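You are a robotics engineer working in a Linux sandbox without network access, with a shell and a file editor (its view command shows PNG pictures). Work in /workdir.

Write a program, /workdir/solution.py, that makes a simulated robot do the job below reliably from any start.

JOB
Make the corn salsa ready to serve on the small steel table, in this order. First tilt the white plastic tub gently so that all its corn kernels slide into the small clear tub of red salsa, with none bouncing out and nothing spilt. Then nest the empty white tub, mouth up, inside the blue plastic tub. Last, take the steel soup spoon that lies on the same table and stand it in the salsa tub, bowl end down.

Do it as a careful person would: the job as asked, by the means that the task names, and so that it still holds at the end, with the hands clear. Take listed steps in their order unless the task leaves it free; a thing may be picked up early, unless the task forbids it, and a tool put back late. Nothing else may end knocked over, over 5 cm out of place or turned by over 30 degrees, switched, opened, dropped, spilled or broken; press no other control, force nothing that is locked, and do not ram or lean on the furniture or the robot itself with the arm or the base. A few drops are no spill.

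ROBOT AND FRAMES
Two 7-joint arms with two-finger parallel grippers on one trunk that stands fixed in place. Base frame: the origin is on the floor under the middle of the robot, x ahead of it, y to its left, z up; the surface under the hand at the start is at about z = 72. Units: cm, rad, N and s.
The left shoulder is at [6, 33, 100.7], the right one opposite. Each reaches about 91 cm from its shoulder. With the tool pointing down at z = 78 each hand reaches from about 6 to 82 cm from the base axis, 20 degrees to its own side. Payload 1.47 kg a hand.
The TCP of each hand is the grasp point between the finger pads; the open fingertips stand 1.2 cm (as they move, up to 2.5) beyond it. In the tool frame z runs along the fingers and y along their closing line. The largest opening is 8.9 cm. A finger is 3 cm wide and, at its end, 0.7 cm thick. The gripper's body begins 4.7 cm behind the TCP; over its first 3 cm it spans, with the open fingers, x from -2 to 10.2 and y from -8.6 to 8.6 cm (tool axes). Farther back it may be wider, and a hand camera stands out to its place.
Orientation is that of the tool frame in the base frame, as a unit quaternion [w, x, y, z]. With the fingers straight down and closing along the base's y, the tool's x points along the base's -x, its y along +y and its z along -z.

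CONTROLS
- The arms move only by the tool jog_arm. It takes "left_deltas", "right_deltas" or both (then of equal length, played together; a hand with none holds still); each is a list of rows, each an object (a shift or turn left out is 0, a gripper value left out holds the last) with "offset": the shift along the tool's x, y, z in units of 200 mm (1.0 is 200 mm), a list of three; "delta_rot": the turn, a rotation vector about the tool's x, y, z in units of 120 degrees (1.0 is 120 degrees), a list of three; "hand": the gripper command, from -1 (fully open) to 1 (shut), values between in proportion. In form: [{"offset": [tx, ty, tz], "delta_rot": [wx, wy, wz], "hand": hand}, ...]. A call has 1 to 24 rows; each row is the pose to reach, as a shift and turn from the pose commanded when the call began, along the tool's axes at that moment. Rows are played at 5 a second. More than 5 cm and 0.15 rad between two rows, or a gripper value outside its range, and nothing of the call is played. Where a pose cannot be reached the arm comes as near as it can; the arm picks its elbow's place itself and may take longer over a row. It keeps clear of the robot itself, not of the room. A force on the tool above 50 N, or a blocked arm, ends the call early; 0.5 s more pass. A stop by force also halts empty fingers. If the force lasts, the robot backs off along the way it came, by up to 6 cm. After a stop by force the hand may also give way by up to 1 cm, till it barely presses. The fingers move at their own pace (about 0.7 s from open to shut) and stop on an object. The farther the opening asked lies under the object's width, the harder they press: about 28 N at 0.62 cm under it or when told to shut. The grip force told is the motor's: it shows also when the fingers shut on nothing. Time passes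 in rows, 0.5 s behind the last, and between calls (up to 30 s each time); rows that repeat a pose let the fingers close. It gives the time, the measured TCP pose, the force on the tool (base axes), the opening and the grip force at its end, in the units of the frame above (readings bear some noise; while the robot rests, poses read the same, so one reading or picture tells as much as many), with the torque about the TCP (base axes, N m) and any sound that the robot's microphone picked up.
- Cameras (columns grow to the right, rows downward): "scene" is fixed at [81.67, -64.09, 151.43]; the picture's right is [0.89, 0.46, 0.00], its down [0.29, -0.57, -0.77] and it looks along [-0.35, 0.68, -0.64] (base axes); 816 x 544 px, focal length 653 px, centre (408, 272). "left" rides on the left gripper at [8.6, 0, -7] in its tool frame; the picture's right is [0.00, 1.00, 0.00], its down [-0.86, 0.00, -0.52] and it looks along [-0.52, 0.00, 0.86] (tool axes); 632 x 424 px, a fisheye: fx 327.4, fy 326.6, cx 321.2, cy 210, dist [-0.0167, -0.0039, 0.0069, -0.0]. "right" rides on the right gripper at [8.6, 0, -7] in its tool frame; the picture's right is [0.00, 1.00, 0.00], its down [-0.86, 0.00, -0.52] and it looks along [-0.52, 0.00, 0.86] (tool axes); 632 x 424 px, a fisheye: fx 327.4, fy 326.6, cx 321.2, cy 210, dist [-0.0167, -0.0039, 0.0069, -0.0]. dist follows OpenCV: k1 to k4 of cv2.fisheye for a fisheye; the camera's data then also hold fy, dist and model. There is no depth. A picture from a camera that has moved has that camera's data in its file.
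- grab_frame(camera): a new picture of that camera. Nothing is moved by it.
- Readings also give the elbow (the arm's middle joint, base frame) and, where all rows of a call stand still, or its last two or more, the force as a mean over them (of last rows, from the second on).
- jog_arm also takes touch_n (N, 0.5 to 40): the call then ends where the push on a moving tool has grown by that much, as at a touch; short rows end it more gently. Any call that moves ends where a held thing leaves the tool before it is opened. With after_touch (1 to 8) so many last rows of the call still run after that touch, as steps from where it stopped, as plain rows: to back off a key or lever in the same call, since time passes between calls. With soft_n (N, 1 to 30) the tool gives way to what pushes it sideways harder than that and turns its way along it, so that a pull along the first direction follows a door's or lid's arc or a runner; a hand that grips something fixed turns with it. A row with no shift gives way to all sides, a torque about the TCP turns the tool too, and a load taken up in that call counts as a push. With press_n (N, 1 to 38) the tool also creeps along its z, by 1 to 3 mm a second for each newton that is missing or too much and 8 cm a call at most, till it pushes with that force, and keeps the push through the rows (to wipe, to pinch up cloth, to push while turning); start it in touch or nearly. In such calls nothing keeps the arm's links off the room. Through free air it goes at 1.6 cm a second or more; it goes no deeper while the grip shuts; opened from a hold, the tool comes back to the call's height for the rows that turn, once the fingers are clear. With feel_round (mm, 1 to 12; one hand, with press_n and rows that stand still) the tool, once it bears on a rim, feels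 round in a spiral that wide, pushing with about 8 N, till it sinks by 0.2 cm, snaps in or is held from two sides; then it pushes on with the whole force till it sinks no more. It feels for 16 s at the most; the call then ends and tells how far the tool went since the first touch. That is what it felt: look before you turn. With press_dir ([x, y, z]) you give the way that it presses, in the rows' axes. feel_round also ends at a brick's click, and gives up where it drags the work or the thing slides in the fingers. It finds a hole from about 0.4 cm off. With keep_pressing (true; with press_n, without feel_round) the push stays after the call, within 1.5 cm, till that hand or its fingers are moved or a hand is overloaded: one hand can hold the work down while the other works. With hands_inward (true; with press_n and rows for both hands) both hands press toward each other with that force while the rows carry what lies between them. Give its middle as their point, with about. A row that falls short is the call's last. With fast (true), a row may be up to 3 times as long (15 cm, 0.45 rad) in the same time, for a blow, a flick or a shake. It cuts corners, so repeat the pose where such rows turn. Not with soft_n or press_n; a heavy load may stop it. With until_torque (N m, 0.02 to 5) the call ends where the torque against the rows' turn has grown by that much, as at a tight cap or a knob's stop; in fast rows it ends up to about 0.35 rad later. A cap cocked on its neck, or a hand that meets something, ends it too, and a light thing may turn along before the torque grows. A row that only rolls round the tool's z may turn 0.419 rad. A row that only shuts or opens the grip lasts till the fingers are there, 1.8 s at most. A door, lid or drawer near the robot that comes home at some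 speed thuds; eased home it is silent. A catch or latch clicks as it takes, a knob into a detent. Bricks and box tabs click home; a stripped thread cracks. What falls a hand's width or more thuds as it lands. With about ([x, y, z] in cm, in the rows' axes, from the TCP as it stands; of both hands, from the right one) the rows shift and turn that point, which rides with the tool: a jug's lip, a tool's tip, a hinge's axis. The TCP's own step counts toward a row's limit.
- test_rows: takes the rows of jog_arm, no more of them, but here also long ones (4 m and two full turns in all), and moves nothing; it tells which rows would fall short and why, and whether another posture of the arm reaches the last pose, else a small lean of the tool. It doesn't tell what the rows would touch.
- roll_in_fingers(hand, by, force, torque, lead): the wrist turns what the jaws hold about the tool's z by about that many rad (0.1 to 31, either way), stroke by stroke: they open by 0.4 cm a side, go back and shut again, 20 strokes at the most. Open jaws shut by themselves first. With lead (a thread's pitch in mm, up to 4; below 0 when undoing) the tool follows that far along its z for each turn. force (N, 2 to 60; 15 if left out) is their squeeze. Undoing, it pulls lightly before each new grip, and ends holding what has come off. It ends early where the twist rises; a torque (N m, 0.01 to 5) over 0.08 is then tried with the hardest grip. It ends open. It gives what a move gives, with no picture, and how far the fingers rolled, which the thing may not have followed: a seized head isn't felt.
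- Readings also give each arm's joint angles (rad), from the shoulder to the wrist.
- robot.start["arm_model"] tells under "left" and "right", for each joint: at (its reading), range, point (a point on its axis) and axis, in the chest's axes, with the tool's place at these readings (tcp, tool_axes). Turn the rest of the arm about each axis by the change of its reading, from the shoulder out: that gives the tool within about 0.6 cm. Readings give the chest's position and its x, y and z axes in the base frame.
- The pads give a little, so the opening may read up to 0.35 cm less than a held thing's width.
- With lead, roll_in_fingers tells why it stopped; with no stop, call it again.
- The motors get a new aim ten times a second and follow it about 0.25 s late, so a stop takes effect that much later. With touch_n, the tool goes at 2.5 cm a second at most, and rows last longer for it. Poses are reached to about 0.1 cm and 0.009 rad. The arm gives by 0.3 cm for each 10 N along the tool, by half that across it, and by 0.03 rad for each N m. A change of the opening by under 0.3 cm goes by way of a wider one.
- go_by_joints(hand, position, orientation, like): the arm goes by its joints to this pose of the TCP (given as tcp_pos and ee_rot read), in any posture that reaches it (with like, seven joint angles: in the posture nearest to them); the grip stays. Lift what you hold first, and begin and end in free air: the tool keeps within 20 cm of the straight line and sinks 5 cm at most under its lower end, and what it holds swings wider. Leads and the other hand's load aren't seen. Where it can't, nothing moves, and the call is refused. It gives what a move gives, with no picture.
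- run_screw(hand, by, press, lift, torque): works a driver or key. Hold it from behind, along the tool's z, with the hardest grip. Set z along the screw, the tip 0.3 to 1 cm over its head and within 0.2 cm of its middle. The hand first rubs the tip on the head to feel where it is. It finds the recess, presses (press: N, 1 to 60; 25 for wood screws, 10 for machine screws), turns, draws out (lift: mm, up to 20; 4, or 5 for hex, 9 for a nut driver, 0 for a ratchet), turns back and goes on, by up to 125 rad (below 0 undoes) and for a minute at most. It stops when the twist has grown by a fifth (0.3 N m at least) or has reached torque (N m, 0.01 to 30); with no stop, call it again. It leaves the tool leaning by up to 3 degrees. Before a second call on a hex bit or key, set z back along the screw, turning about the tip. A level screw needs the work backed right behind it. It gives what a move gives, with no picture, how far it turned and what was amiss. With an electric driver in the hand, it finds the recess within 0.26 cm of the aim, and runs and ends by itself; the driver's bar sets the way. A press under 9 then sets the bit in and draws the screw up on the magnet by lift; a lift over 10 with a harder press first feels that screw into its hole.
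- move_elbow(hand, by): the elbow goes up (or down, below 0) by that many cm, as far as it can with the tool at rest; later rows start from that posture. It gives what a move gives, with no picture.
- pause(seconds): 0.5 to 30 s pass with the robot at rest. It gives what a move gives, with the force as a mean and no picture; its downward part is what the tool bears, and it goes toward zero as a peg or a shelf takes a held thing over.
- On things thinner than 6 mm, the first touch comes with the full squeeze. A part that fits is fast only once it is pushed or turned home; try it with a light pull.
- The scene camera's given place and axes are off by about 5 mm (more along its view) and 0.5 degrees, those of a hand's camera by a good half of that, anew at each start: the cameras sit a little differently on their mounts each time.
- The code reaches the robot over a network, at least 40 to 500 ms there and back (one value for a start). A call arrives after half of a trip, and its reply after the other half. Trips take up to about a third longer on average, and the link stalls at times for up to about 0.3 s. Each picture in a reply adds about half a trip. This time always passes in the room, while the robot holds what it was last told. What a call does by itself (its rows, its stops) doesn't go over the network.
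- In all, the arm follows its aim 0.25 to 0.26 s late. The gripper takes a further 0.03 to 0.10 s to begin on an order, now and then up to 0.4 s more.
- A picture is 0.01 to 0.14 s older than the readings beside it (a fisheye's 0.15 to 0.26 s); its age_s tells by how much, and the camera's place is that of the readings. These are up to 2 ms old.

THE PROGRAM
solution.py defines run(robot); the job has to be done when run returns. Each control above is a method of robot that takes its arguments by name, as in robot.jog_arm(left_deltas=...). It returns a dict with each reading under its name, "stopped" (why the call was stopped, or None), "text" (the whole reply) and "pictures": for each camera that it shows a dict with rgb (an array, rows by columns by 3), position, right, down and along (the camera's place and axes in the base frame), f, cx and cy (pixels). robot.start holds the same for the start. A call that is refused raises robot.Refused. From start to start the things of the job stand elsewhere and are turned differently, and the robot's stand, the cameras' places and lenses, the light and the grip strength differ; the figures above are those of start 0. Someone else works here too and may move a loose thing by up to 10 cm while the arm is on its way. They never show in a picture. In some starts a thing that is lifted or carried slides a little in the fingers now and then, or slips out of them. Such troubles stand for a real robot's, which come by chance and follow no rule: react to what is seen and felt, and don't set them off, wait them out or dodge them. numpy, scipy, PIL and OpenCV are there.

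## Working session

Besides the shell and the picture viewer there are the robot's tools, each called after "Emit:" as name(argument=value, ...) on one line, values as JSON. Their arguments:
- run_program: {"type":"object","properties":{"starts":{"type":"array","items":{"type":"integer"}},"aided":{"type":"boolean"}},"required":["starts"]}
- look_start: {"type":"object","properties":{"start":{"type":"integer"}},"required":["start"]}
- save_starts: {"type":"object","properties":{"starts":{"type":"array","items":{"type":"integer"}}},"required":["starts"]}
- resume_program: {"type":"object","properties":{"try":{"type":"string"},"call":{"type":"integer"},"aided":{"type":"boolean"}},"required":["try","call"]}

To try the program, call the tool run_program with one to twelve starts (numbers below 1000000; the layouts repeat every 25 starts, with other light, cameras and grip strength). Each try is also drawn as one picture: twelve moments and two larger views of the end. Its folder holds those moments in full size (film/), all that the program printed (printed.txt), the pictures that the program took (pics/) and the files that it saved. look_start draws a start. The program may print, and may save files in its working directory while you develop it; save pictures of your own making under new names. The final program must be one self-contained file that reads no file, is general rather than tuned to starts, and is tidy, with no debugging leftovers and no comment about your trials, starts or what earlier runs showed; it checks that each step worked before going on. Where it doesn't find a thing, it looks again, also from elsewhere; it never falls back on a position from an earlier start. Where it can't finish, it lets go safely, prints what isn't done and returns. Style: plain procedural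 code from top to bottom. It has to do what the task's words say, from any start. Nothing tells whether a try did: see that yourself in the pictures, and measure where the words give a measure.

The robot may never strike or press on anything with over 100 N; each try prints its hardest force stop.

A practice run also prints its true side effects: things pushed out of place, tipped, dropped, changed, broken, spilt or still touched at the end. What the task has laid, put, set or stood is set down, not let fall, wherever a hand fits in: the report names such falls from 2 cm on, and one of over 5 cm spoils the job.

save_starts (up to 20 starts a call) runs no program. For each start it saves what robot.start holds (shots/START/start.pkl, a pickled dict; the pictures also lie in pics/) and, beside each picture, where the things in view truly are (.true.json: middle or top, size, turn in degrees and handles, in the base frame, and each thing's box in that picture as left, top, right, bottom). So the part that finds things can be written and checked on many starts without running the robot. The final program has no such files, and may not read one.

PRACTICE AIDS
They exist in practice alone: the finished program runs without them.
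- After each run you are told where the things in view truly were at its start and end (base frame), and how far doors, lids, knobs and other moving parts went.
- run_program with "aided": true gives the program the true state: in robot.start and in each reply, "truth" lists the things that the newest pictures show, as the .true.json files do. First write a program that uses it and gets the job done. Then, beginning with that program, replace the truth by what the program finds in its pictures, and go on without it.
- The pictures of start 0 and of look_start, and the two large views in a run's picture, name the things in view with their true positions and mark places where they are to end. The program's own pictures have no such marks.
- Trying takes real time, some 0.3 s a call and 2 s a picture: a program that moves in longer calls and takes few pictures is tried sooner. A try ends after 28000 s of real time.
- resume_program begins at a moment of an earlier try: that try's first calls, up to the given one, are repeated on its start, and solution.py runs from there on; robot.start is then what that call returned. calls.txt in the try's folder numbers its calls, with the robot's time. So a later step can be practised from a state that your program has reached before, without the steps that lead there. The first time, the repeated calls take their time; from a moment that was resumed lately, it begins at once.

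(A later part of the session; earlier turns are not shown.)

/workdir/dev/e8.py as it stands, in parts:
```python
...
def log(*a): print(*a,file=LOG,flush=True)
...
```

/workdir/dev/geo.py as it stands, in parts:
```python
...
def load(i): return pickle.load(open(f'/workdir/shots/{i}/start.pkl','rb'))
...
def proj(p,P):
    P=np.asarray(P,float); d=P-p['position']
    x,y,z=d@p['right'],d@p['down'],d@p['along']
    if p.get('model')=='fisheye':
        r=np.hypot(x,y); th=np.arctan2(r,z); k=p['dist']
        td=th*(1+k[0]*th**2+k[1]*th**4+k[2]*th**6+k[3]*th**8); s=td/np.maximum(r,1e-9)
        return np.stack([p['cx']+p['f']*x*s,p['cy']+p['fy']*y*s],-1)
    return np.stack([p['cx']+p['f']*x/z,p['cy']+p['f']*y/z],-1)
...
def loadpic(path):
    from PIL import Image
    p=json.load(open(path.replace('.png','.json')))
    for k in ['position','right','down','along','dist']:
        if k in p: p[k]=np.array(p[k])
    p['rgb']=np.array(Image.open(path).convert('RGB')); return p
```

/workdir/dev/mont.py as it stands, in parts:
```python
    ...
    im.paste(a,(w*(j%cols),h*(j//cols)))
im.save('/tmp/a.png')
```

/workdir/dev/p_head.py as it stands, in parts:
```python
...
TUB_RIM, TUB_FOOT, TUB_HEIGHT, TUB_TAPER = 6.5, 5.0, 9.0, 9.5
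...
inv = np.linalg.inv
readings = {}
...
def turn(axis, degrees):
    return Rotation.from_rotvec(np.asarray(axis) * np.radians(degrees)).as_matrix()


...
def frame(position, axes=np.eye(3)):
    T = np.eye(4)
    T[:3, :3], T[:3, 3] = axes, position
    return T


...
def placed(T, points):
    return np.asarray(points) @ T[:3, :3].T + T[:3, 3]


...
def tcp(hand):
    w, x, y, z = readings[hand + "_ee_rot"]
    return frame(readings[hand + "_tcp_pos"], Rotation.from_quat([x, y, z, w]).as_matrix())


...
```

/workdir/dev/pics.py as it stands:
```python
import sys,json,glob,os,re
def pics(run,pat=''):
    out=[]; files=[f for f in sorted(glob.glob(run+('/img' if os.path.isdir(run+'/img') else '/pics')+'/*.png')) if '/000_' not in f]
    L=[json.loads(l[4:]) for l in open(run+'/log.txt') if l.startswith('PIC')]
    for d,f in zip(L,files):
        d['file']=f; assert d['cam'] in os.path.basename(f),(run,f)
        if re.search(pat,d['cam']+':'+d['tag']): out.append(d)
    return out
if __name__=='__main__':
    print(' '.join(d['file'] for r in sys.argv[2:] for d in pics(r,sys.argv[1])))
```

View /tmp/a1.png

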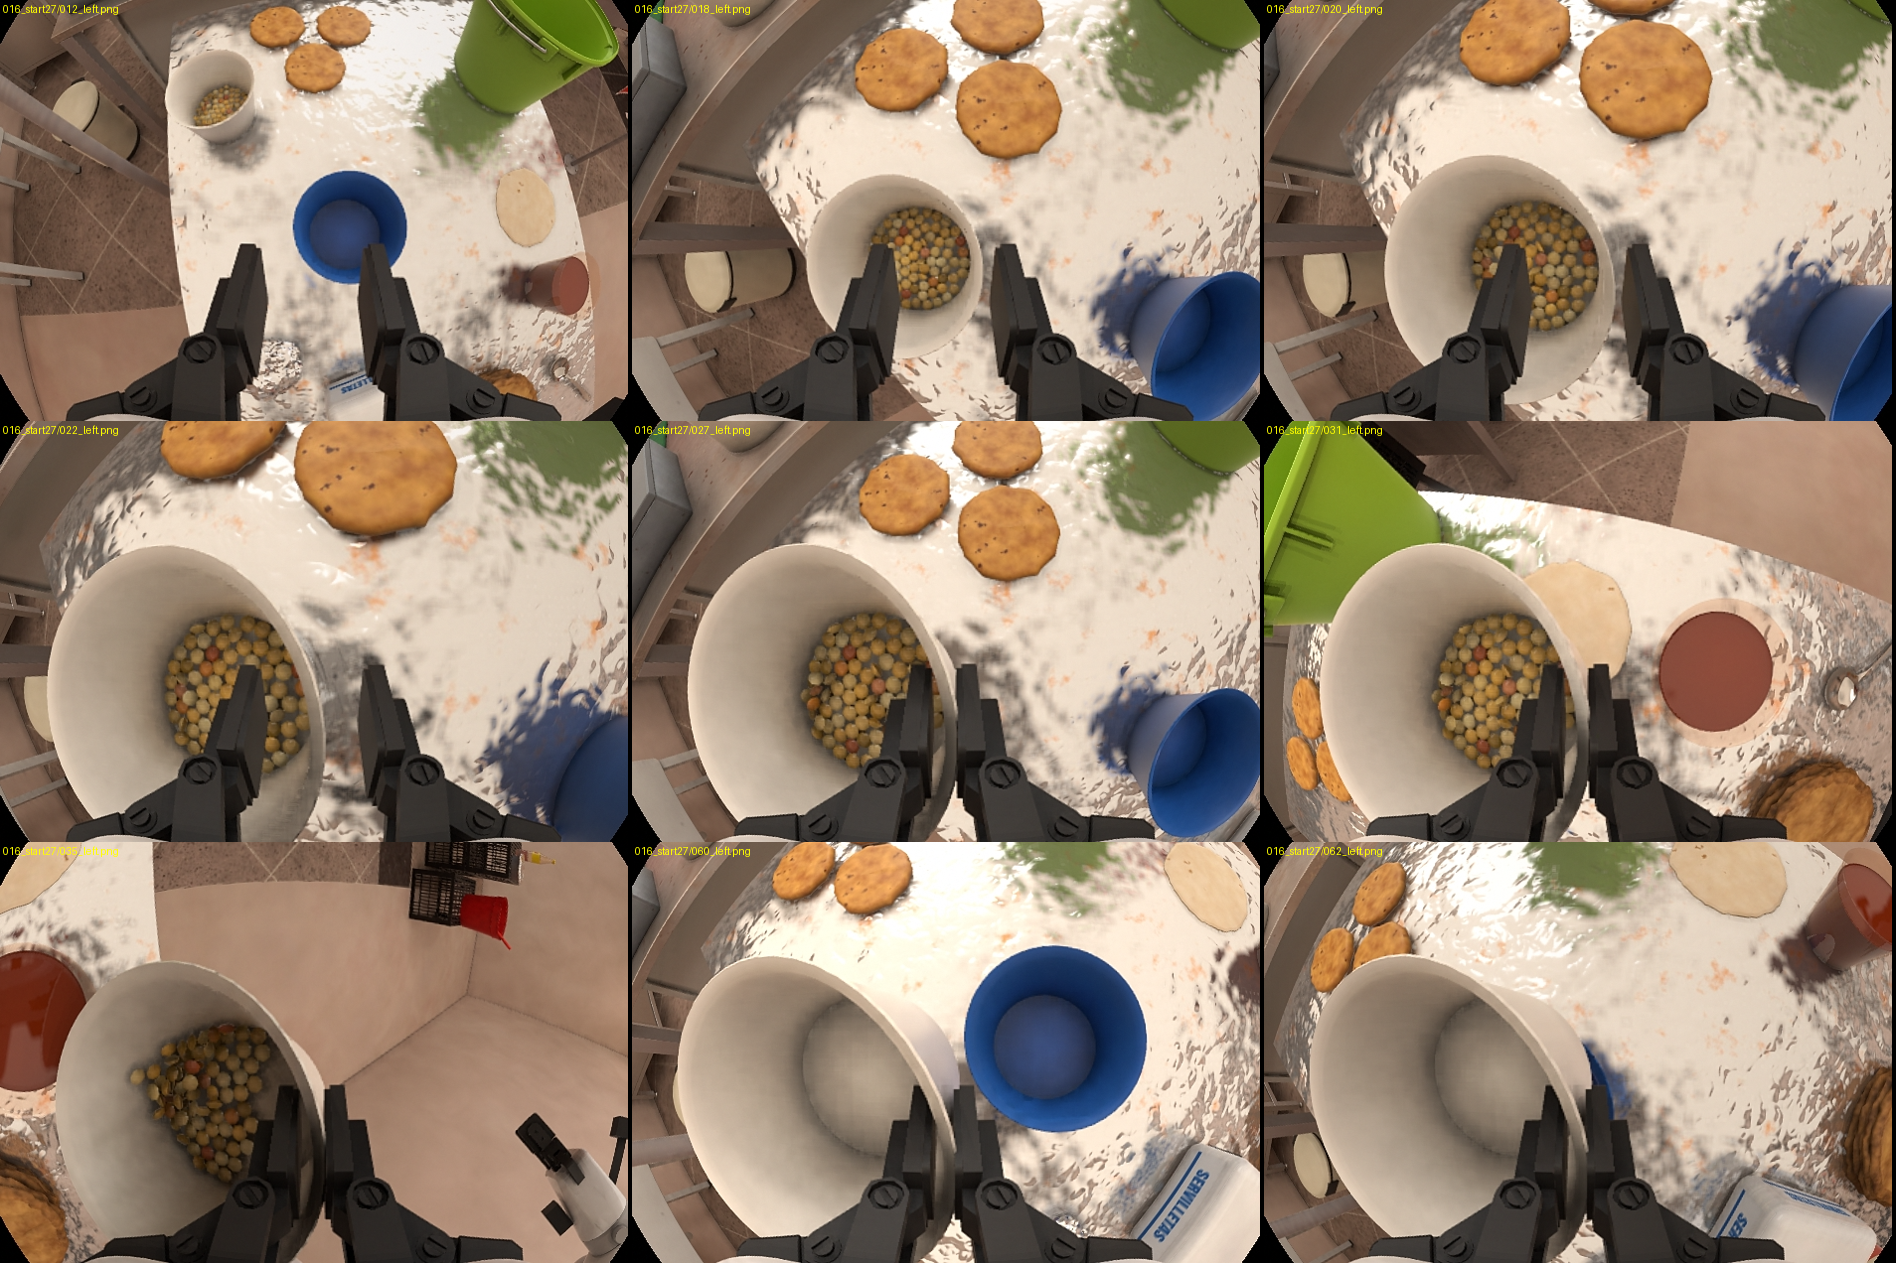

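View /tmp/a2.png

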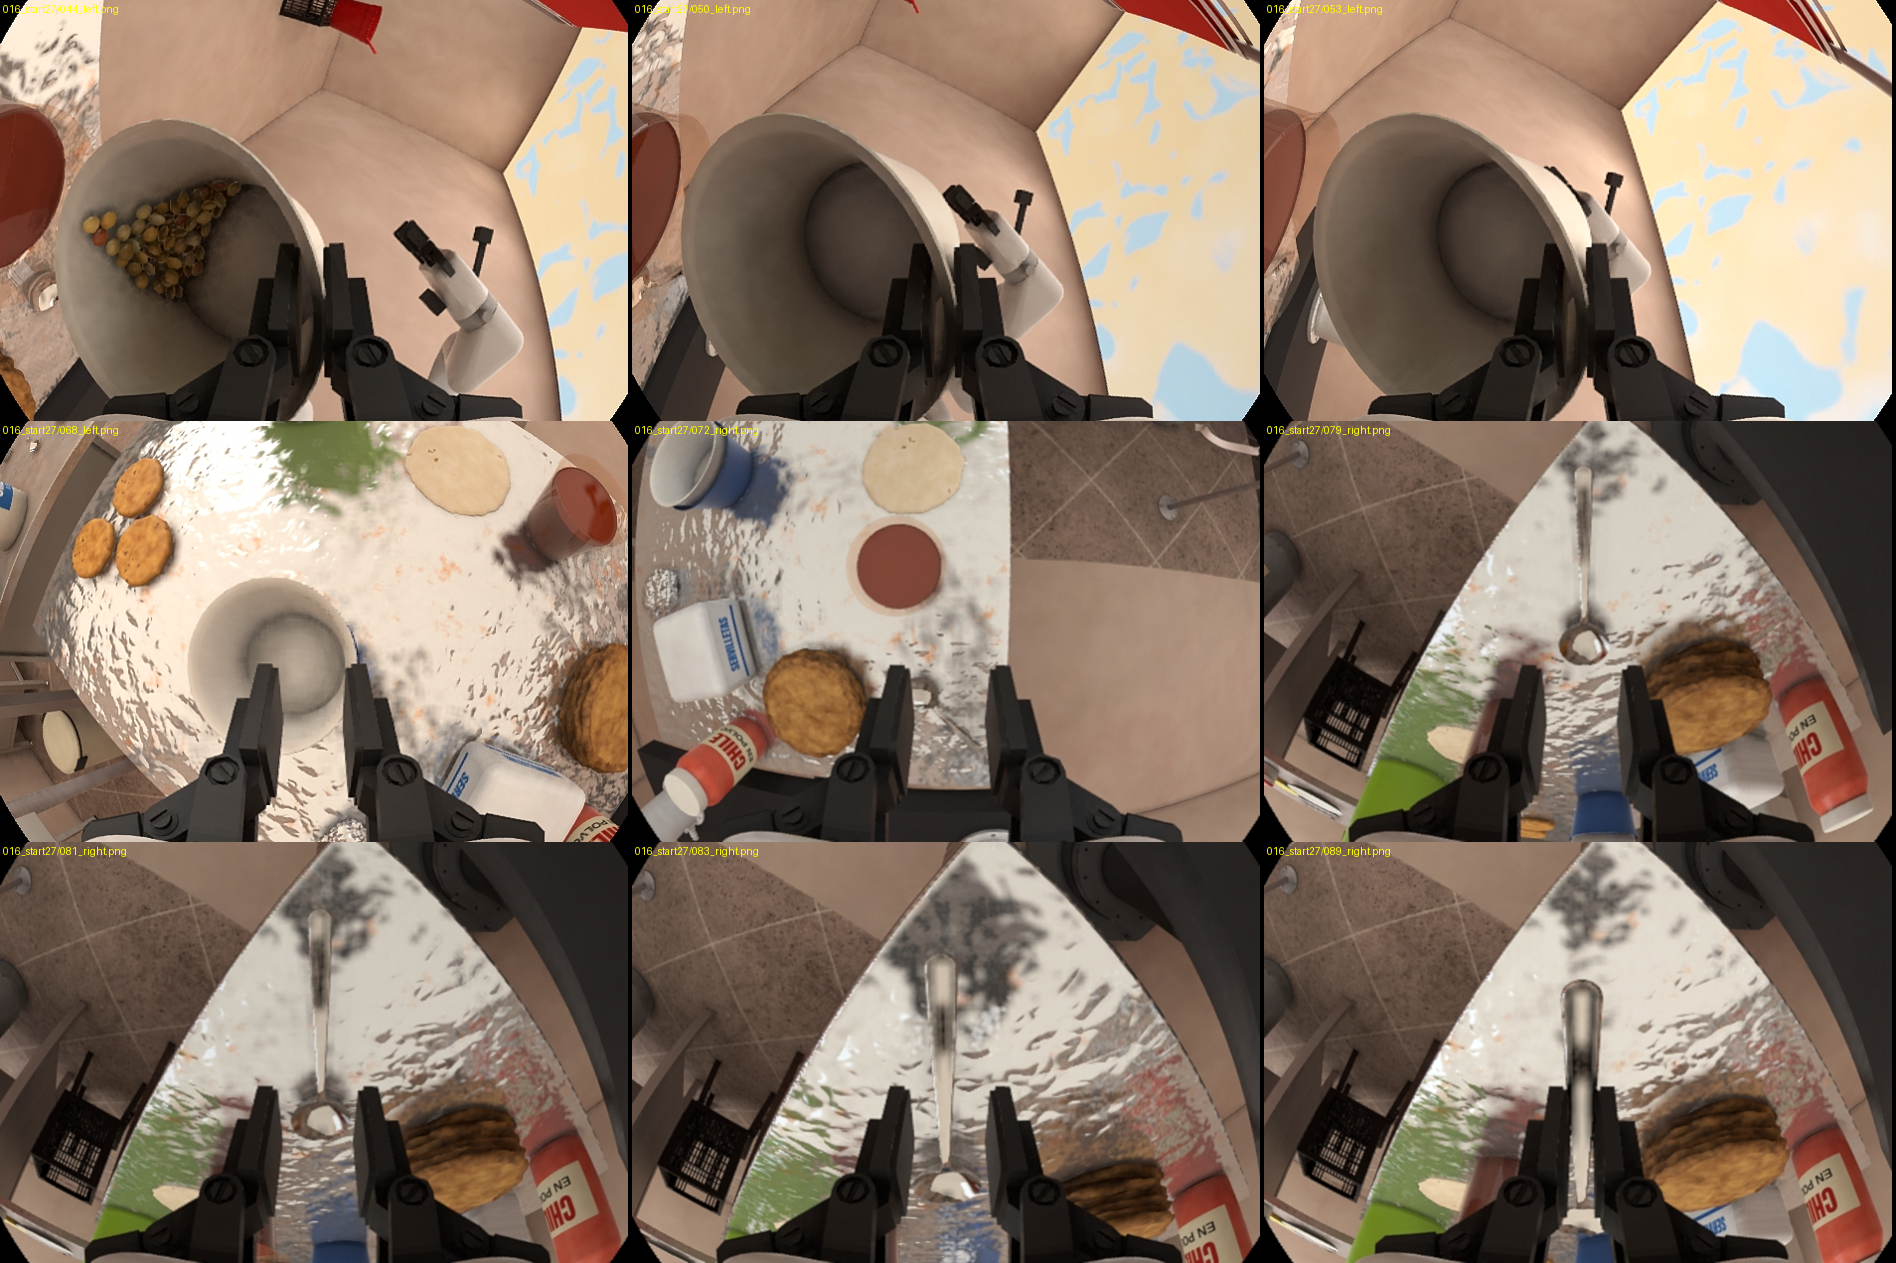

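```bash
cd /workdir; cat > dev/p_eyes.py <<'EOF'

# ---------------------------------------------------------------- seeing

def ring(radius, height, count=72):
    angles = np.linspace(0, 2 * np.pi, count, endpoint=False)
    return np.column_stack([radius * np.cos(angles), radius * np.sin(angles), np.full(count, height)])


def strokes(*lines):
    """An outline: pairs of neighbouring points along some lines."""
    return np.concatenate([np.stack([line[:-1], line[1:]], axis=1) for line in lines])


def closed(line):
    return np.vstack([line, line[:1]])


def spoon_lines():
    def raised_to_profile(x, y):
        return np.column_stack([x, y, np.interp(x, SPOON_PROFILE[0], SPOON_PROFILE[1])])

    x = np.linspace(-8.3, 4.0, 26)
    half_width = np.interp(x, SPOON_PROFILE[0], SPOON_PROFILE[2])
    arc = np.radians(np.linspace(-160, 160, 21))
    end = np.radians(np.linspace(110, 250, 4))
    return [raised_to_profile(x, half_width), raised_to_profile(x, -half_width),
            raised_to_profile(-8.3 + 0.55 * np.cos(end), 0.55 * np.sin(end)),
            raised_to_profile(6.6 + 2.4 * np.cos(arc), 2.2 * np.sin(arc))]


SPOON_PROFILE = np.array([[-8.85, -7.0, -5.0, -3.0, 0.0, 2.0, 3.2, 4.3, 6.5, 8.85],
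                          [0.3, 0.2, 0.45, 0.85, 1.4, 1.7, 1.55, 1.2, 1.15, 1.1],
                          [0.55, 0.54, 0.5, 0.42, 0.3, 0.24, 0.24, 0.24, 0.24, 0.24]])
TUB_OUTLINE = strokes(closed(ring(TUB_RIM, 0)))
SALSA_OUTLINE = strokes(closed(ring(4.5, -2.4)))
SPOON_OUTLINE = strokes(*spoon_lines())


def project(picture, points):
    """Where points of the room show in a picture, as column + 1j * row."""
    offset = points - picture["position"]
    across, depth = offset @ picture["right"] + 1j * (offset @ picture["down"]), offset @ picture["along"]
    if picture.get("model") == "fisheye":
        angle = np.arctan2(abs(across), depth)
        across *= angle * np.polyval(np.r_[picture["dist"][::-1], 1], angle ** 2) / (abs(across) + 1e-9)
    else:
        across /= np.maximum(depth, 1e-3)
    return picture["cx"] + picture["f"] * across.real + 1j * (picture["cy"] + picture.get("fy", picture["f"]) * across.imag)


def sample(image, pixels):
    return cv2.remap(image, np.float32(pixels.real), np.float32(pixels.imag), cv2.INTER_LINEAR)


def patch(picture, points):
    """The pixels that the convex hull of some points covers."""
    pixels = project(picture, points)
    corners = np.int32(np.clip(np.column_stack([pixels.real, pixels.imag]), -5000, 5000))
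    return cv2.fillConvexPoly(np.zeros(picture["rgb"].shape[:2], np.uint8), cv2.convexHull(corners), 1) > 0


def clear_of_fingers(picture, width):
    """The part of a hand's picture that neither the gripper nor the lens rim hides."""
    rows, columns = np.indices(picture["rgb"].shape[:2])
    out = abs(columns - picture["cx"]) - 13 * width
    finger = (out > -14) & (rows > np.interp(out, [36, 52, 72, 95, 170, 205], [232, 265, 318, 343, 378, 388]))
    return ~finger & (rows < 400) & (np.hypot(columns - picture["cx"], rows - picture["cy"]) < 340)


def edge_field(shades, clear):
    """Edges as vectors at twice their angle, so that light-to-dark and dark-to-light count alike."""
    smooth = cv2.GaussianBlur(shades, (0, 0), 0.9)
    slopes = (cv2.Sobel(smooth, -1, 1, 0) + 1j * cv2.Sobel(smooth, -1, 0, 1)) / 8
    edges = -(slopes ** 2).mean(axis=2)
    edges *= cv2.erode(np.uint8(clear), np.ones((5, 5))) / (cv2.dilate(abs(edges), np.ones((5, 5))) + EDGE_FLOOR ** 2)
    return np.float32(np.dstack([edges.real, edges.imag]))

EDGE_FLOOR = 0.008

def prepare(picture, clear):
    picture["shades"] = np.log(np.float32(picture["rgb"]) + 10)
    picture["clear"] = clear
    picture["edges"] = edge_field(picture["shades"], clear)
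    return picture


def agreement(picture, edges, outline, frames):
    """How well (at most 1) each stroke of an outline lies on an edge, for each of many frames."""
    pixels = project(picture, np.einsum("nij,skj->nski", frames[:, :3, :3], outline, optimize=True) + frames[:, None, None, :3, 3])
    way = (pixels[..., 1] - pixels[..., 0]) ** 2
    found = sample(edges, pixels.mean(axis=2))
    return (found[..., 0] * way.real + found[..., 1] * way.imag) / (abs(way) + 1e-9)


def fit(picture, outline, guess, spread, blurs=(4, 3, 2, 1.4, 1, 0.7, 0.5, 0.3)):
    """Shift (cm) and turn (degrees) a frame until its outline lies on edges. Gives frame and quality."""
    random = np.random.default_rng(0)
    best, scatter = np.zeros(6), np.diag(np.square(spread, dtype=float))
    for blur in blurs:
        tries = random.multivariate_normal(best, scatter, 400)
        frames = np.tile(np.eye(4), (len(tries), 1, 1))
        frames[:, :3, :3], frames[:, :3, 3] = Rotation.from_rotvec(np.radians(tries[:, 3:])).as_matrix(), tries[:, :3]
        frames = guess @ frames
        scores = agreement(picture, cv2.GaussianBlur(picture["edges"], (0, 0), blur), outline, frames).sum(axis=1)
        order = np.argsort(-scores)[:16]
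        best, scatter = tries[order].mean(axis=0), 1.5 * np.cov(tries[order].T) + 0.04 * scatter
    T = frames[order[0]]
    seen = sample(np.float32(picture["clear"]), project(picture, placed(T, outline.mean(axis=1)))[None]).sum()
    return T, scores[order[0]] / max(seen, 0.5 * len(outline))


def sweep(picture, outline, height, centre, reach, yaws, count, cell=0.16):
    """The likeliest frames of a thing that stands level at some height within reach of a centre."""
    margin, size = int(10 / cell), int(2 * reach / cell)
    ticks = (np.arange(size + 2 * margin) - margin) * cell - reach
    x, y = np.meshgrid(centre[0] + ticks, centre[1] + ticks)
    layers = np.round(outline[:, :, 2].mean(axis=1) / 0.4) * 0.4
    planes = {}
    for layer in set(layers):
        pixels = project(picture, np.dstack([x, y, np.full_like(x, height + layer)]))
        edges = edge_field(sample(picture["shades"], pixels), sample(np.float32(picture["clear"]), pixels) > 0.99)
        planes[layer] = cv2.split(cv2.GaussianBlur(edges, (0, 0), 0.8))
    best, best_yaw = np.zeros((2, size, size), np.float32)
    for yaw in yaws:
        score = np.zeros((size, size), np.float32)
        for (a, b), layer in zip((outline[..., 0] + 1j * outline[..., 1]) * np.exp(1j * np.radians(yaw)), layers):
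            middle, way = (a + b) / 2 / cell, ((b - a) / abs(b - a)) ** 2
            column, row = margin + round(middle.real), margin + round(middle.imag)
            for plane, weight in zip(planes[layer], (way.real, way.imag)):
                score = cv2.scaleAdd(plane[row:row + size, column:column + size], weight, score)
        best_yaw[score > best] = yaw
        best = np.maximum(best, score)
    rows, columns = np.nonzero((best == cv2.dilate(best, np.ones((15, 15)))) & (best > 0))
    order = np.argsort(-best[rows, columns])[:count]
    return [frame([x[0, c + margin], y[r + margin, 0], height], turn(Z, best_yaw[r, c]))
            for r, c in zip(rows[order], columns[order])]
EOF
cat > dev/harness.py <<'EOF'
import sys,glob,json,time,re
sys.path.insert(0,'/workdir/dev')
import numpy as np, cv2
from pics import pics
import geo
exec(open('/workdir/dev/p_head.py').read()); exec(open('/workdir/dev/p_eyes.py').read())
RUNS=sorted(glob.glob('/workdir/data/*'))
def widths(run):
    w={'left':8.9,'right':8.9}; out={}
    for l in open(run+'/log.txt'):
        m=re.match(r'\d+ (jog|go_) (left|right) .*? w ([\d.]+)',l)
        if m: w[m[2]]=float(m[3])
        if l.startswith('PIC'): d=json.loads(l[4:]); out[d['n']]=dict(w)
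    return out
def cases(pat,runs=None):
    for r in runs or RUNS:
        w=widths(r)
        for d in pics(r,pat):
            p=geo.loadpic(d['file']); d['run']=r.split('/')[-1]; d['w']=w[d['n']].get(d['cam'])
            clear=np.ones(p['rgb'].shape[:2],bool) if d['cam']=='scene' else clear_of_fingers(p,d['w'])
            yield d,prepare(p,clear)
def draw(p,outline,T,col,img=None):
    img=p['rgb'].copy() if img is None else img
    px=project(p,placed(T,outline))
    for a,b in px: cv2.line(img,(int(a.real*16),int(a.imag*16)),(int(b.real*16),int(b.imag*16)),col,1,cv2.LINE_AA,4)
    return img
def montage(ims,cols,w=None,f='/tmp/a.png'):
    if w: ims=[cv2.resize(i,(w,int(w*ims[0].shape[0]/ims[0].shape[1])),interpolation=cv2.INTER_AREA) for i in ims]
    while len(ims)%cols: ims.append(np.zeros_like(ims[0]))
    cv2.imwrite(f,np.vstack([np.hstack(ims[i:i+cols]) for i in range(0,len(ims),cols)])[...,::-1])
def label(im,t): cv2.putText(im,t,(4,16),0,.55,(255,255,0),1,cv2.LINE_AA); return im
EOF
cat > /tmp/t1.py <<'EOF'
exec(open('/workdir/dev/harness.py').read())
for d,p in cases('left:survey$'):
    t=time.time()
    c=sweep(p,TUB_OUTLINE,81,[72,5],38,[0],6); t1=time.time()-t
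    out=[]
    for T in c:
        T,q=fit(p,TUB_OUTLINE,T,[.2,.2,0,0,0,0],blurs=(1.4,.7,.3))
        nm=[k for k in('white','blue') if np.hypot(*(T[:2,3]-d['truth'][k][0][:2]))<1.5]
        out.append('%s %.2f%s'%(nm[0] if nm else str(np.round(T[:2,3]).astype(int)),q,np.round(T[:2,3]-d['truth'][nm[0]][0][:2],2) if nm else ''))
    print(d['run'],'%.1f %.1f'%(t1,time.time()-t),' | '.join(out))
EOF
python3 /tmp/t1.py
```

```text
015_start26 0.1 0.2 blue 0.61[0.37 0.38] | white 0.54[0.36 0.67] | [74  7] 0.35 | [ 67 -13] 0.27 | [ 87 -16] 0.21 | [76 23] 0.24
015_start28 0.0 0.2 blue 0.52[ 0.08 -0.14] | white 0.53[0.06 0.13] | [74 11] 0.29 | [75 13] 0.30 | [77 27] 0.28 | [79 25] 0.26
015_start30 0.0 0.2 blue 0.61[0.56 0.01] | white 0.52[0.62 0.31] | [73  2] 0.29 | [ 86 -19] 0.21 | [ 88 -20] 0.20 | [ 67 -17] 0.22
015_start32 0.0 0.2 blue 0.82[0.28 0.37] | white 0.61[0.45 0.54] | [79  6] 0.34 | [85 22] 0.35 | [76  8] 0.27 | [ 71 -18] 0.29
016_start25 0.0 0.2 blue 0.72[-0.22  0.23] | white 0.60[-0.    0.33] | [ 91 -16] 0.20 | [ 89 -15] 0.18 | [ 71 -13] 0.26 | [ 83 -33] 0.19
016_start27 0.1 0.2 white 0.48[0.56 0.82] | blue 0.52[0.43 0.74] | [89 25] 0.24 | [84 24] 0.23 | [ 86 -15] 0.20 | [ 87 -16] 0.17
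016_start29 0.1 0.2 blue 0.55[-0.06 -0.12] | white 0.59[0.02 0.11] | [72  3] 0.30 | [74  5] 0.26 | [ 87 -16] 0.21 | [ 79 -31] 0.21
016_start31 0.0 0.2 blue 0.61[ 0.09 -0.17] | white 0.59[0.3  0.16] | [77 10] 0.34 | [ 67 -14] 0.26 | [ 78 -31] 0.23 | [ 87 -16] 0.18
016_start33 0.0 0.2 blue 0.63[0.2  0.31] | white 0.50[0.46 0.23] | [ 87 -16] 0.19 | [ 85 -15] 0.16 | [77 21] 0.21 | [76 23] 0.22
016_start34 0.0 0.2 blue 0.58[-0.4   0.51] | white 0.62[-0.13  0.69] | [73 -1] 0.34 | [ 87 -19] 0.25 | [80 19] 0.25 | [79 23] 0.27
016_start35 0.1 0.2 blue 0.64[0.47 0.53] | white 0.59[0.55 0.71] | [71  2] 0.30 | [ 86 -19] 0.19 | [ 88 -20] 0.20 | [76 22] 0.25
016_start36 0.0 0.2 blue 0.64[0.02 0.17] | white 0.59[-0.    0.25] | [71  5] 0.32 | [76 26] 0.24 | [ 87 -16] 0.20 | [ 79 -30] 0.22
016_start37 0.0 0.2 white 0.51[0.61 0.83] | blue 0.57[0.53 0.45] | [70 10] 0.44 | [79 -2] 0.26 | [67 -9] 0.24 | [74 30] 0.22
016_start38 0.1 0.2 blue 0.59[ 0.51 -0.06] | white 0.59[0.51 0.24] | [74  5] 0.32 | [ 92 -20] 0.20 | [77 22] 0.25 | [70 35] 0.25
016_start39 0.0 0.2 white 0.63[0.38 0.12] | blue 0.51[0.03 0.1 ] | [ 86 -17] 0.19 | [ 67 -13] 0.24 | [ 86 -15] 0.19 | [72  5] 0.24
```

```bash
cd /workdir; cat > /tmp/t2.py <<'EOF'
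exec(open('/workdir/dev/harness.py').read())
for tag,name in (('survey','white'),('survey','blue'),('white12','white'),('white5','white'),('blue_look','blue')):
  C=list(cases('left:'+tag+'$'))
  for r,z in ((6.3,0),(6.4,0),(6.5,0),(6.6,0),(6.4,.2),(6.5,.2),(6.4,-.2),(6.5,-.2)):
    O=strokes(closed(ring(r,z))); E=[];Q=[]
    for d,p in C:
        t=d['truth'][name][0]
        T,q=fit(p,O,frame([t[0],t[1],81]),[.5,.5,0,0,0,0],blurs=(2,1,.5,.3))
        E.append(T[:2,3]-t[:2]);Q.append(q)
    print(tag,name,r,z,'q %.2f min %.2f'%(np.mean(Q),min(Q)),'bias',np.mean(E,0).round(2),'sd',np.std(E,0).round(2))
EOF
python3 /tmp/t2.py; python3 - <<'EOF'
import json
for t in json.load(open('/workdir/shots/0/pics/000_scene.true.json'))['things']: print({k:v for k,v in t.items() if k!='box'})
EOF
```

```text
survey white 6.3 0 q 0.55 min 0.44 bias [0.33 0.06] sd [0.23 0.27]
survey white 6.4 0 q 0.55 min 0.41 bias [0.31 0.29] sd [0.23 0.3 ]
survey white 6.5 0 q 0.57 min 0.48 bias [0.32 0.42] sd [0.25 0.26]
survey white 6.6 0 q 0.56 min 0.46 bias [0.22 0.41] sd [0.26 0.29]
survey white 6.4 0.2 q 0.55 min 0.43 bias [0.25 0.26] sd [0.25 0.26]
survey white 6.5 0.2 q 0.57 min 0.47 bias [0.2  0.37] sd [0.25 0.27]
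survey white 6.4 -0.2 q 0.55 min 0.38 bias [0.42 0.22] sd [0.24 0.26]
survey white 6.5 -0.2 q 0.56 min 0.47 bias [0.41 0.42] sd [0.25 0.28]
survey blue 6.3 0 q 0.52 min 0.44 bias [-0.12  0.04] sd [0.38 0.3 ]
survey blue 6.4 0 q 0.52 min 0.42 bias [0.2  0.08] sd [0.33 0.27]
survey blue 6.5 0 q 0.61 min 0.52 bias [0.2  0.21] sd [0.28 0.28]
survey blue 6.6 0 q 0.81 min 0.74 bias [0.11 0.26] sd [0.28 0.26]
survey blue 6.4 0.2 q 0.54 min 0.41 bias [0.19 0.16] sd [0.3  0.26]
survey blue 6.5 0.2 q 0.69 min 0.57 bias [0.08 0.31] sd [0.3  0.27]
survey blue 6.4 -0.2 q 0.51 min 0.42 bias [ 0.13 -0.03] sd [0.37 0.27]
survey blue 6.5 -0.2 q 0.56 min 0.41 bias [0.23 0.09] sd [0.34 0.29]
white12 white 6.3 0 q 0.48 min 0.42 bias [0.39 0.09] sd [0.32 0.3 ]
white12 white 6.4 0 q 0.47 min 0.43 bias [0.36 0.21] sd [0.25 0.25]
white12 white 6.5 0 q 0.47 min 0.40 bias [0.29 0.2 ] sd [0.29 0.25]
white12 white 6.6 0 q 0.52 min 0.40 bias [0.24 0.18] sd [0.26 0.33]
white12 white 6.4 0.2 q 0.47 min 0.42 bias [0.33 0.12] sd [0.26 0.27]
white12 white 6.5 0.2 q 0.50 min 0.39 bias [0.23 0.13] sd [0.27 0.34]
white12 white 6.4 -0.2 q 0.48 min 0.42 bias [0.32 0.19] sd [0.39 0.22]
white12 white 6.5 -0.2 q 0.47 min 0.43 bias [0.39 0.28] sd [0.26 0.29]
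white5 white 6.3 0 q 0.45 min 0.41 bias [ 0.02 -0.04] sd [0.28 0.29]
white5 white 6.4 0 q 0.44 min 0.37 bias [-0.1  -0.02] sd [0.31 0.33]
white5 white 6.5 0 q 0.43 min 0.34 bias [-0.05  0.01] sd [0.24 0.24]
white5 white 6.6 0 q 0.49 min 0.35 bias [0.01 0.09] sd [0.27 0.22]
white5 white 6.4 0.2 q 0.43 min 0.34 bias [-0.12 -0.07] sd [0.27 0.3 ]
white5 white 6.5 0.2 q 0.49 min 0.35 bias [-0.02 -0.02] sd [0.27 0.22]
white5 white 6.4 -0.2 q 0.45 min 0.42 bias [0.01 0.07] sd [0.3  0.29]
white5 white 6.5 -0.2 q 0.44 min 0.35 bias [-0.07  0.05] sd [0.32 0.31]
blue_look blue 6.3 0 q 0.54 min 0.48 bias [0.28 0.08] sd [0.39 0.33]
blue_look blue 6.4 0 q 0.52 min 0.50 bias [ 0.36 -0.03] sd [0.3  0.33]
blue_look blue 6.5 0 q 0.49 min 0.44 bias [ 0.29 -0.05] sd [0.27 0.24]
blue_look blue 6.6 0 q 0.62 min 0.44 bias [ 0.18 -0.01] sd [0.24 0.26]
blue_look blue 6.4 0.2 q 0.49 min 0.41 bias [ 0.36 -0.02] sd [0.25 0.26]
blue_look blue 6.5 0.2 q 0.55 min 0.43 bias [0.24 0.01] sd [0.26 0.27]
blue_look blue 6.4 -0.2 q 0.53 min 0.49 bias [0.37 0.03] sd [0.36 0.34]
blue_look blue 6.5 -0.2 q 0.50 min 0.44 bias [ 0.32 -0.11] sd [0.31 0.27]
{'name': 'plastic tub', 'centre': [72.2, 29.0, 76.5], 'size': [13.4, 13.1, 9.0], 'yaw': -90.0, 'tilt': 0, 'foot_top_z': [72.0, 81.0]}
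{'name': 'salsa tub', 'centre': [57.7, -10.3, 77.1], 'size': [10.0, 9.8, 10.2], 'yaw': 175.0, 'tilt': 0, 'foot_top_z': [72.0, 82.2]}
{'name': 'plastic tub', 'centre': [70.4, 4.8, 76.5], 'size': [13.4, 13.1, 9.0], 'yaw': 15.0, 'tilt': 0, 'foot_top_z': [72.0, 81.0]}
{'name': 'soup spoon', 'centre': [31.7, -25.5, 72.9], 'size': [17.7, 4.5, 1.8], 'yaw': 152.0, 'tilt': 0, 'foot_top_z': [72.0, 73.8], 'handles': [[33.9, -26.7, 72.9]]}
{'name': 'sealed chilli powder jar', 'centre': [31.0, 8.0, 81.5], 'size': [8.0, 8.0, 19.0], 'yaw': 90.0, 'tilt': 0, 'foot_top_z': [72.0, 91.0]}
{'name': 'sealed napkin pack', 'centre': [47.0, 10.5, 77.0], 'size': [13.0, 13.0, 10.0], 'yaw': 102.0, 'tilt': 0, 'foot_top_z': [72.0, 82.0]}
{'name': 'tostada', 'centre': [39.4, -7.1, 76.5], 'size': [14.9, 15.0, 0.7], 'yaw': 30.0, 'tilt': 0, 'foot_top_z': [76.1, 76.9]}
{'name': 'tostada', 'centre': [39.8, -7.0, 75.8], 'size': [14.9, 15.0, 0.7], 'yaw': -20.0, 'tilt': 0, 'foot_top_z': [75.5, 76.2]}
{'name': 'tostada', 'centre': [39.3, -6.6, 75.1], 'size': [14.9, 15.1, 0.7], 'yaw': -70.0, 'tilt': 0, 'foot_top_z': [74.8, 75.5]}
{'name': 'tostada', 'centre': [39.8, -7.0, 74.4], 'size': [15.2, 15.0, 0.7], 'yaw': -120.0, 'tilt': 0, 'foot_top_z': [74.1, 74.8]}
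```

```bash
cd /workdir; cat > /tmp/t2.py <<'EOF'
exec(open('/workdir/dev/harness.py').read())
ims=[]
for tag,name in (('white5','white'),('blue_look','blue')):
  C=list(cases('left:'+tag+'$'))
  prof=[]
  for k,(d,p) in enumerate(C):
    t=d['truth'][name][0]
    O=strokes(closed(ring(6.65,0)))
    T,q=fit(p,O,frame([t[0],t[1],81]),[.4,.4,.3,0,0,0])
    print(tag,d['run'],(T[:3,3]-[t[0],t[1],81]).round(2),'%.2f'%q)
    prof.append([agreement(p,p['edges'],strokes(closed(ring(r,0))),T[None]).mean() for r in np.arange(5.9,7,.05)])
    if k<3:
        r,a=np.meshgrid(np.linspace(5,7.5,200),np.linspace(0,2*np.pi,600))
        v=sample(p['rgb'],project(p,placed(T,np.dstack([r*np.cos(a),r*np.sin(a),0*r])))); ims.append(v)
  print(dict(zip(np.arange(5.9,7,.05).round(2).tolist(),np.mean(prof,0).round(2).tolist())))
montage(ims,6)
EOF
python3 /tmp/t2.py
```

```text
white5 015_start26 [ 0.24  0.25 -0.53] 0.49
white5 015_start28 [ 0.19  0.47 -1.21] 0.47
white5 015_start30 [ 0.19 -0.   -0.29] 0.45
white5 015_start32 [ 0.06  0.25 -0.62] 0.51
white5 016_start25 [-0.25  0.43 -0.78] 0.40
white5 016_start27 [ 0.11  0.39 -0.36] 0.43
white5 016_start29 [-0.46  0.1  -0.66] 0.49
white5 016_start31 [ 0.35  0.44 -1.06] 0.48
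white5 016_start33 [ 0.14  0.08 -0.79] 0.49
white5 016_start34 [-0.29  0.77 -0.04] 0.50
white5 016_start35 [ 0.11 -0.01 -0.57] 0.51
white5 016_start36 [ 0.05  0.42 -1.13] 0.46
white5 016_start37 [ 0.31  0.26 -0.31] 0.50
white5 016_start38 [-0.13  0.32 -0.93] 0.49
white5 016_start39 [-0.06 -0.08 -0.07] 0.52
{5.9: 0.1, 5.95: 0.13, 6.0: 0.18, 6.05: 0.23, 6.1: 0.27, 6.15: 0.28, 6.2: 0.26, 6.25: 0.22, 6.3: 0.19, 6.35: 0.17, 6.4: 0.18, 6.45: 0.19, 6.5: 0.22, 6.55: 0.26, 6.6: 0.33, 6.65: 0.37, 6.7: 0.33, 6.75: 0.25, 6.8: 0.18, 6.85: 0.13, 6.9: 0.09, 6.95: 0.09}
blue_look 015_start26 [-0.1   0.04 -1.3 ] 0.58
blue_look 015_start28 [ 0.11 -0.19 -1.27] 0.58
blue_look 015_start30 [ 0.7  -0.17 -1.15] 0.55
blue_look 015_start32 [-0.2  -0.   -1.49] 0.56
blue_look 016_start25 [ 0.23  0.11 -1.68] 0.55
blue_look 016_start27 [-0.12  0.36 -1.32] 0.58
blue_look 016_start29 [ 0.02  0.08 -1.49] 0.56
blue_look 016_start31 [-0.19 -1.06 -1.12] 0.55
blue_look 016_start33 [-0.17 -0.53 -1.53] 0.51
blue_look 016_start34 [ 0.22  0.45 -0.94] 0.56
blue_look 016_start35 [-0.08 -0.13 -1.48] 0.55
blue_look 016_start36 [ 0.19 -0.12 -0.92] 0.54
blue_look 016_start37 [-0.04  0.16 -1.25] 0.56
blue_look 016_start38 [-0.29 -0.38 -1.39] 0.56
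blue_look 016_start39 [-0.48 -0.16 -1.16] 0.56
{5.9: 0.44, 5.95: 0.43, 6.0: 0.42, 6.05: 0.41, 6.1: 0.41, 6.15: 0.4, 6.2: 0.38, 6.25: 0.34, 6.3: 0.31, 6.35: 0.29, 6.4: 0.29, 6.45: 0.31, 6.5: 0.36, 6.55: 0.43, 6.6: 0.49, 6.65: 0.51, 6.7: 0.46, 6.75: 0.38, 6.8: 0.31, 6.85: 0.26, 6.9: 0.22, 6.95: 0.21}
```

View /tmp/a.png

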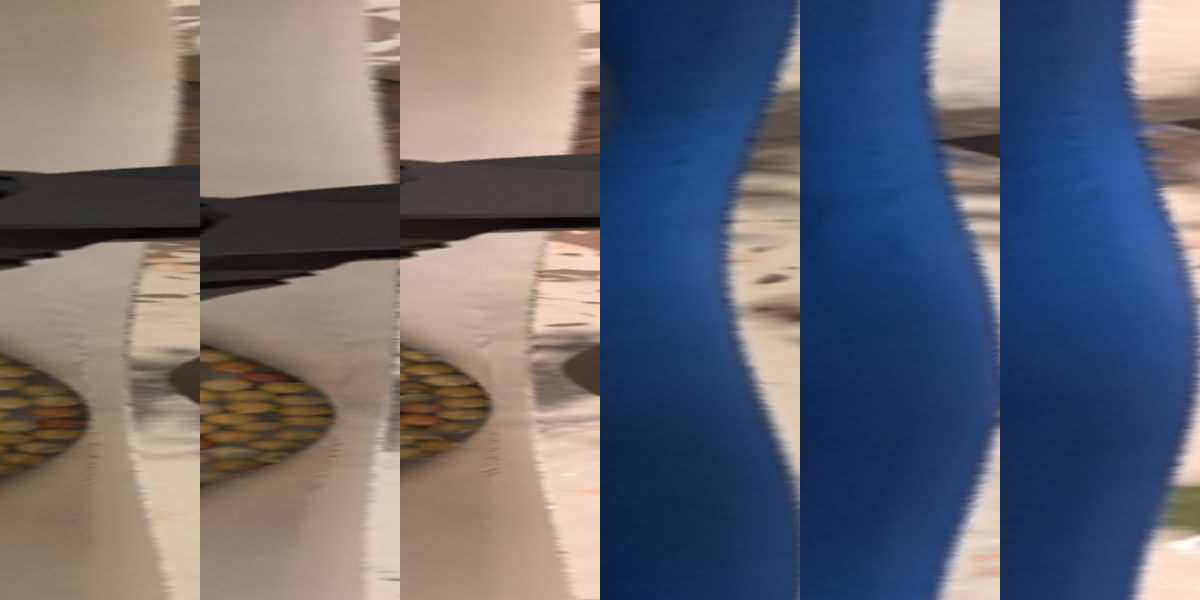

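```bash
cd /workdir; python3 - <<'EOF'
s=open('dev/p_eyes.py').read()
old=s[s.index('def edge_field'):s.index('EDGE_FLOOR = 0.008')]
new='''def edge_field(shades, clear):
    """Sharp edges as vectors at twice their angle, so that light-to-dark and dark-to-light count alike."""
    smooth = cv2.GaussianBlur(shades, (0, 0), 0.9)
    slopes = (cv2.Sobel(smooth, -1, 1, 0) + 1j * cv2.Sobel(smooth, -1, 0, 1)) / 8
    edges = -(slopes ** 2).mean(axis=2)
    power = abs(edges) + 1e-12
    ridge = np.maximum(power - 0.9 * cv2.GaussianBlur(power, (0, 0), 3), 0)
    near = np.ones((5, 5), np.uint8)
    edges *= cv2.erode(np.uint8(clear), near) * ridge / power / (cv2.dilate(ridge, near) + EDGE_FLOOR ** 2)
    return np.float32(np.dstack([edges.real, edges.imag]))

'''
open('dev/p_eyes.py','w').write(s.replace(old,new))
EOF
python3 /tmp/t2.py
```

```text
white5 015_start26 [0.3  0.2  0.13] 0.55
white5 015_start28 [-0.29 -0.23  0.25] 0.54
white5 015_start30 [ 0.24 -0.08  0.36] 0.52
white5 015_start32 [0.17 0.16 0.01] 0.65
white5 016_start25 [-0.1   0.25 -0.11] 0.57
white5 016_start27 [0.17 0.36 0.29] 0.47
white5 016_start29 [-0.38  0.05 -0.01] 0.53
white5 016_start31 [-0.14 -0.2   0.39] 0.63
white5 016_start33 [ 0.19  0.05 -0.12] 0.57
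white5 016_start34 [-0.25  0.71  0.62] 0.51
white5 016_start35 [ 0.16 -0.05  0.08] 0.57
white5 016_start36 [-0.12  0.08 -0.11] 0.54
white5 016_start37 [0.36 0.25 0.32] 0.58
white5 016_start38 [ 0.15 -0.18  0.14] 0.64
white5 016_start39 [ 0.02 -0.19  0.56] 0.61
{5.9: 0.06, 5.95: 0.06, 6.0: 0.06, 6.05: 0.06, 6.1: 0.05, 6.15: 0.05, 6.2: 0.04, 6.25: 0.02, 6.3: 0.0, 6.35: 0.0, 6.4: 0.0, 6.45: 0.0, 6.5: 0.02, 6.55: 0.09, 6.6: 0.29, 6.65: 0.43, 6.7: 0.29, 6.75: 0.09, 6.8: 0.01, 6.85: -0.0, 6.9: -0.0, 6.95: 0.0}
blue_look 015_start26 [0.39 0.16 0.16] 0.83
blue_look 015_start28 [-0.2  -0.19  0.17] 0.78
blue_look 015_start30 [ 0.37 -0.12  0.24] 0.80
blue_look 015_start32 [ 0.25  0.06 -0.11] 0.87
blue_look 016_start25 [-0.15  0.25 -0.18] 0.84
blue_look 016_start27 [0.33 0.38 0.23] 0.79
blue_look 016_start29 [-0.28  0.09 -0.02] 0.77
blue_look 016_start31 [-0.12 -0.25  0.25] 0.84
blue_look 016_start33 [ 0.24  0.08 -0.17] 0.80
blue_look 016_start34 [-0.15  0.75  0.42] 0.83
blue_look 016_start35 [ 0.37 -0.15 -0.03] 0.82
blue_look 016_start36 [-0.04  0.07 -0.14] 0.79
blue_look 016_start37 [0.41 0.25 0.2 ] 0.83
blue_look 016_start38 [ 0.22 -0.25  0.05] 0.76
blue_look 016_start39 [ 0.04 -0.13  0.34] 0.82
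{5.9: 0.23, 5.95: 0.14, 6.0: 0.06, 6.05: 0.02, 6.1: 0.0, 6.15: 0.0, 6.2: 0.0, 6.25: 0.0, 6.3: 0.0, 6.35: 0.0, 6.4: 0.0, 6.45: 0.0, 6.5: 0.03, 6.55: 0.22, 6.6: 0.55, 6.65: 0.73, 6.7: 0.56, 6.75: 0.23, 6.8: 0.04, 6.85: 0.0, 6.9: -0.0, 6.95: 0.0}
```

View /tmp/a.png

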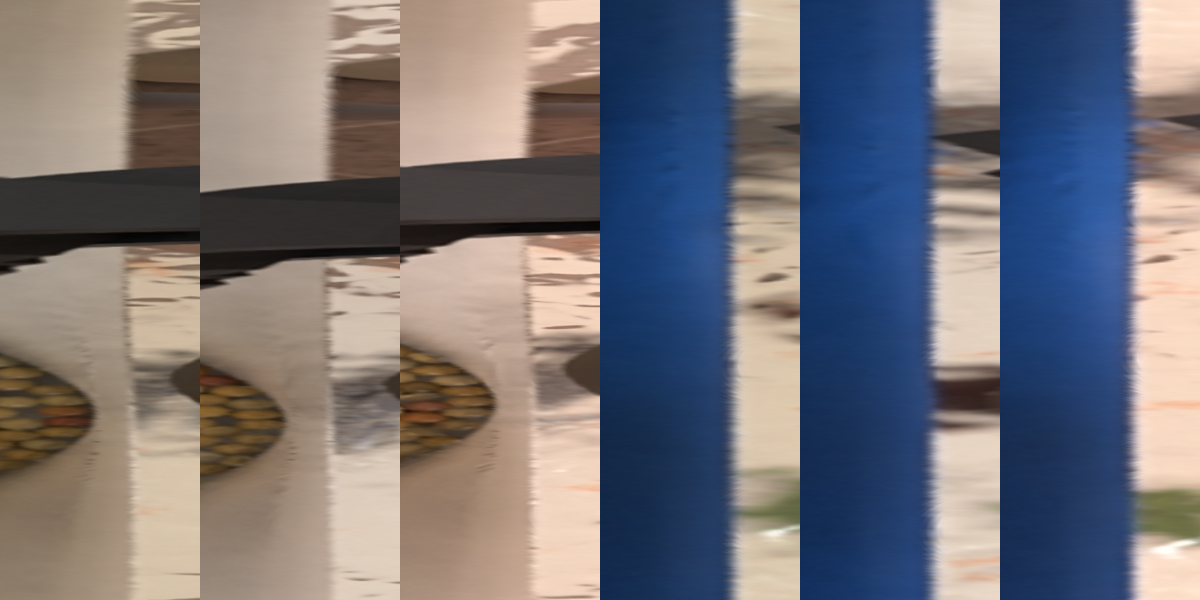

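```bash
cd /workdir; cat > /tmp/t3.py <<'EOF'
exec(open('/workdir/dev/harness.py').read())
ims=[]
for i in range(15):
    s=geo.load(i); readings.update(s)
    for h in('left','right'):
        p=s['pictures'][h]; T=inv(tcp(h))
        if i<6: print(i,h,placed(T,p['position']).round(2),(T[:3,:3]@p['along']).round(3),p['f'],p['cx'],p['cy'],s[h+'_grip_width'],type(p['dist']),list(p) if i==0 else '')
        if i<3:
            y,z=np.meshgrid(np.linspace(-9,9,900),np.linspace(3,-6,450))
            ims.append(sample(p['rgb'],project(p,placed(tcp(h),np.dstack([1.5+0*y,y,z])))))
            ims[-1]=np.uint8(255*(ims[-1]/255.)**.55)
            for k in range(-8,9): cv2.line(ims[-1],(450+50*k,0),(450+50*k,8),(255,0,0))
            for k in range(0,9): cv2.line(ims[-1],(445,50*k),(455,50*k),(255,0,0))
montage(ims,2)
EOF
python3 /tmp/t3.py; ls data/016_start27/img | head
```

```text
0 left [ 8.69 -0.11 -6.93] [-0.518  0.001  0.855] 327.4 321.2 210.0 8.89 <class 'numpy.ndarray'> ['position', 'right', 'down', 'along', 'f', 'cx', 'cy', 'fy', 'dist', 'model', 'age_s', 'rgb']
0 right [ 8.61 -0.04 -7.04] [-0.519  0.     0.855] 327.4 321.2 210.0 8.89 <class 'numpy.ndarray'> ['position', 'right', 'down', 'along', 'f', 'cx', 'cy', 'fy', 'dist', 'model', 'age_s', 'rgb']
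1 left [ 8.74  0.11 -6.95] [-0.518  0.002  0.855] 327.4 321.2 210.0 8.89 <class 'numpy.ndarray'> 
1 right [ 8.68  0.03 -7.06] [-0.518  0.002  0.856] 327.4 321.2 210.0 8.86 <class 'numpy.ndarray'> 
2 left [ 8.63  0.18 -6.91] [-0.517  0.001  0.856] 327.4 321.2 210.0 8.89 <class 'numpy.ndarray'> 
2 right [ 8.67  0.07 -7.07] [-0.516  0.001  0.856] 327.4 321.2 210.0 8.87 <class 'numpy.ndarray'> 
3 left [ 8.42 -0.01 -6.91] [-0.518  0.002  0.856] 327.4 321.2 210.0 8.88 <class 'numpy.ndarray'> 
3 right [ 8.57  0.03 -7.06] [-0.518  0.001  0.855] 327.4 321.2 210.0 8.88 <class 'numpy.ndarray'> 
4 left [ 8.69  0.2  -6.91] [-0.517 -0.001  0.856] 327.4 321.2 210.0 8.88 <class 'numpy.ndarray'> 
4 right [ 8.7   0.04 -7.08] [-0.517 -0.001  0.856] 327.4 321.2 210.0 8.88 <class 'numpy.ndarray'> 
5 left [ 8.59 -0.17 -6.94] [-0.518  0.     0.856] 327.4 321.2 210.0 8.87 <class 'numpy.ndarray'> 
5 right [ 8.58 -0.04 -7.1 ] [-0.518 -0.     0.856] 327.4 321.2 210.0 8.86 <class 'numpy.ndarray'> 
000_left.json
000_left.png
000_right.json
000_right.png
000_scene.json
000_scene.png
012_left.json
012_left.png
013_scene.json
013_scene.png
```

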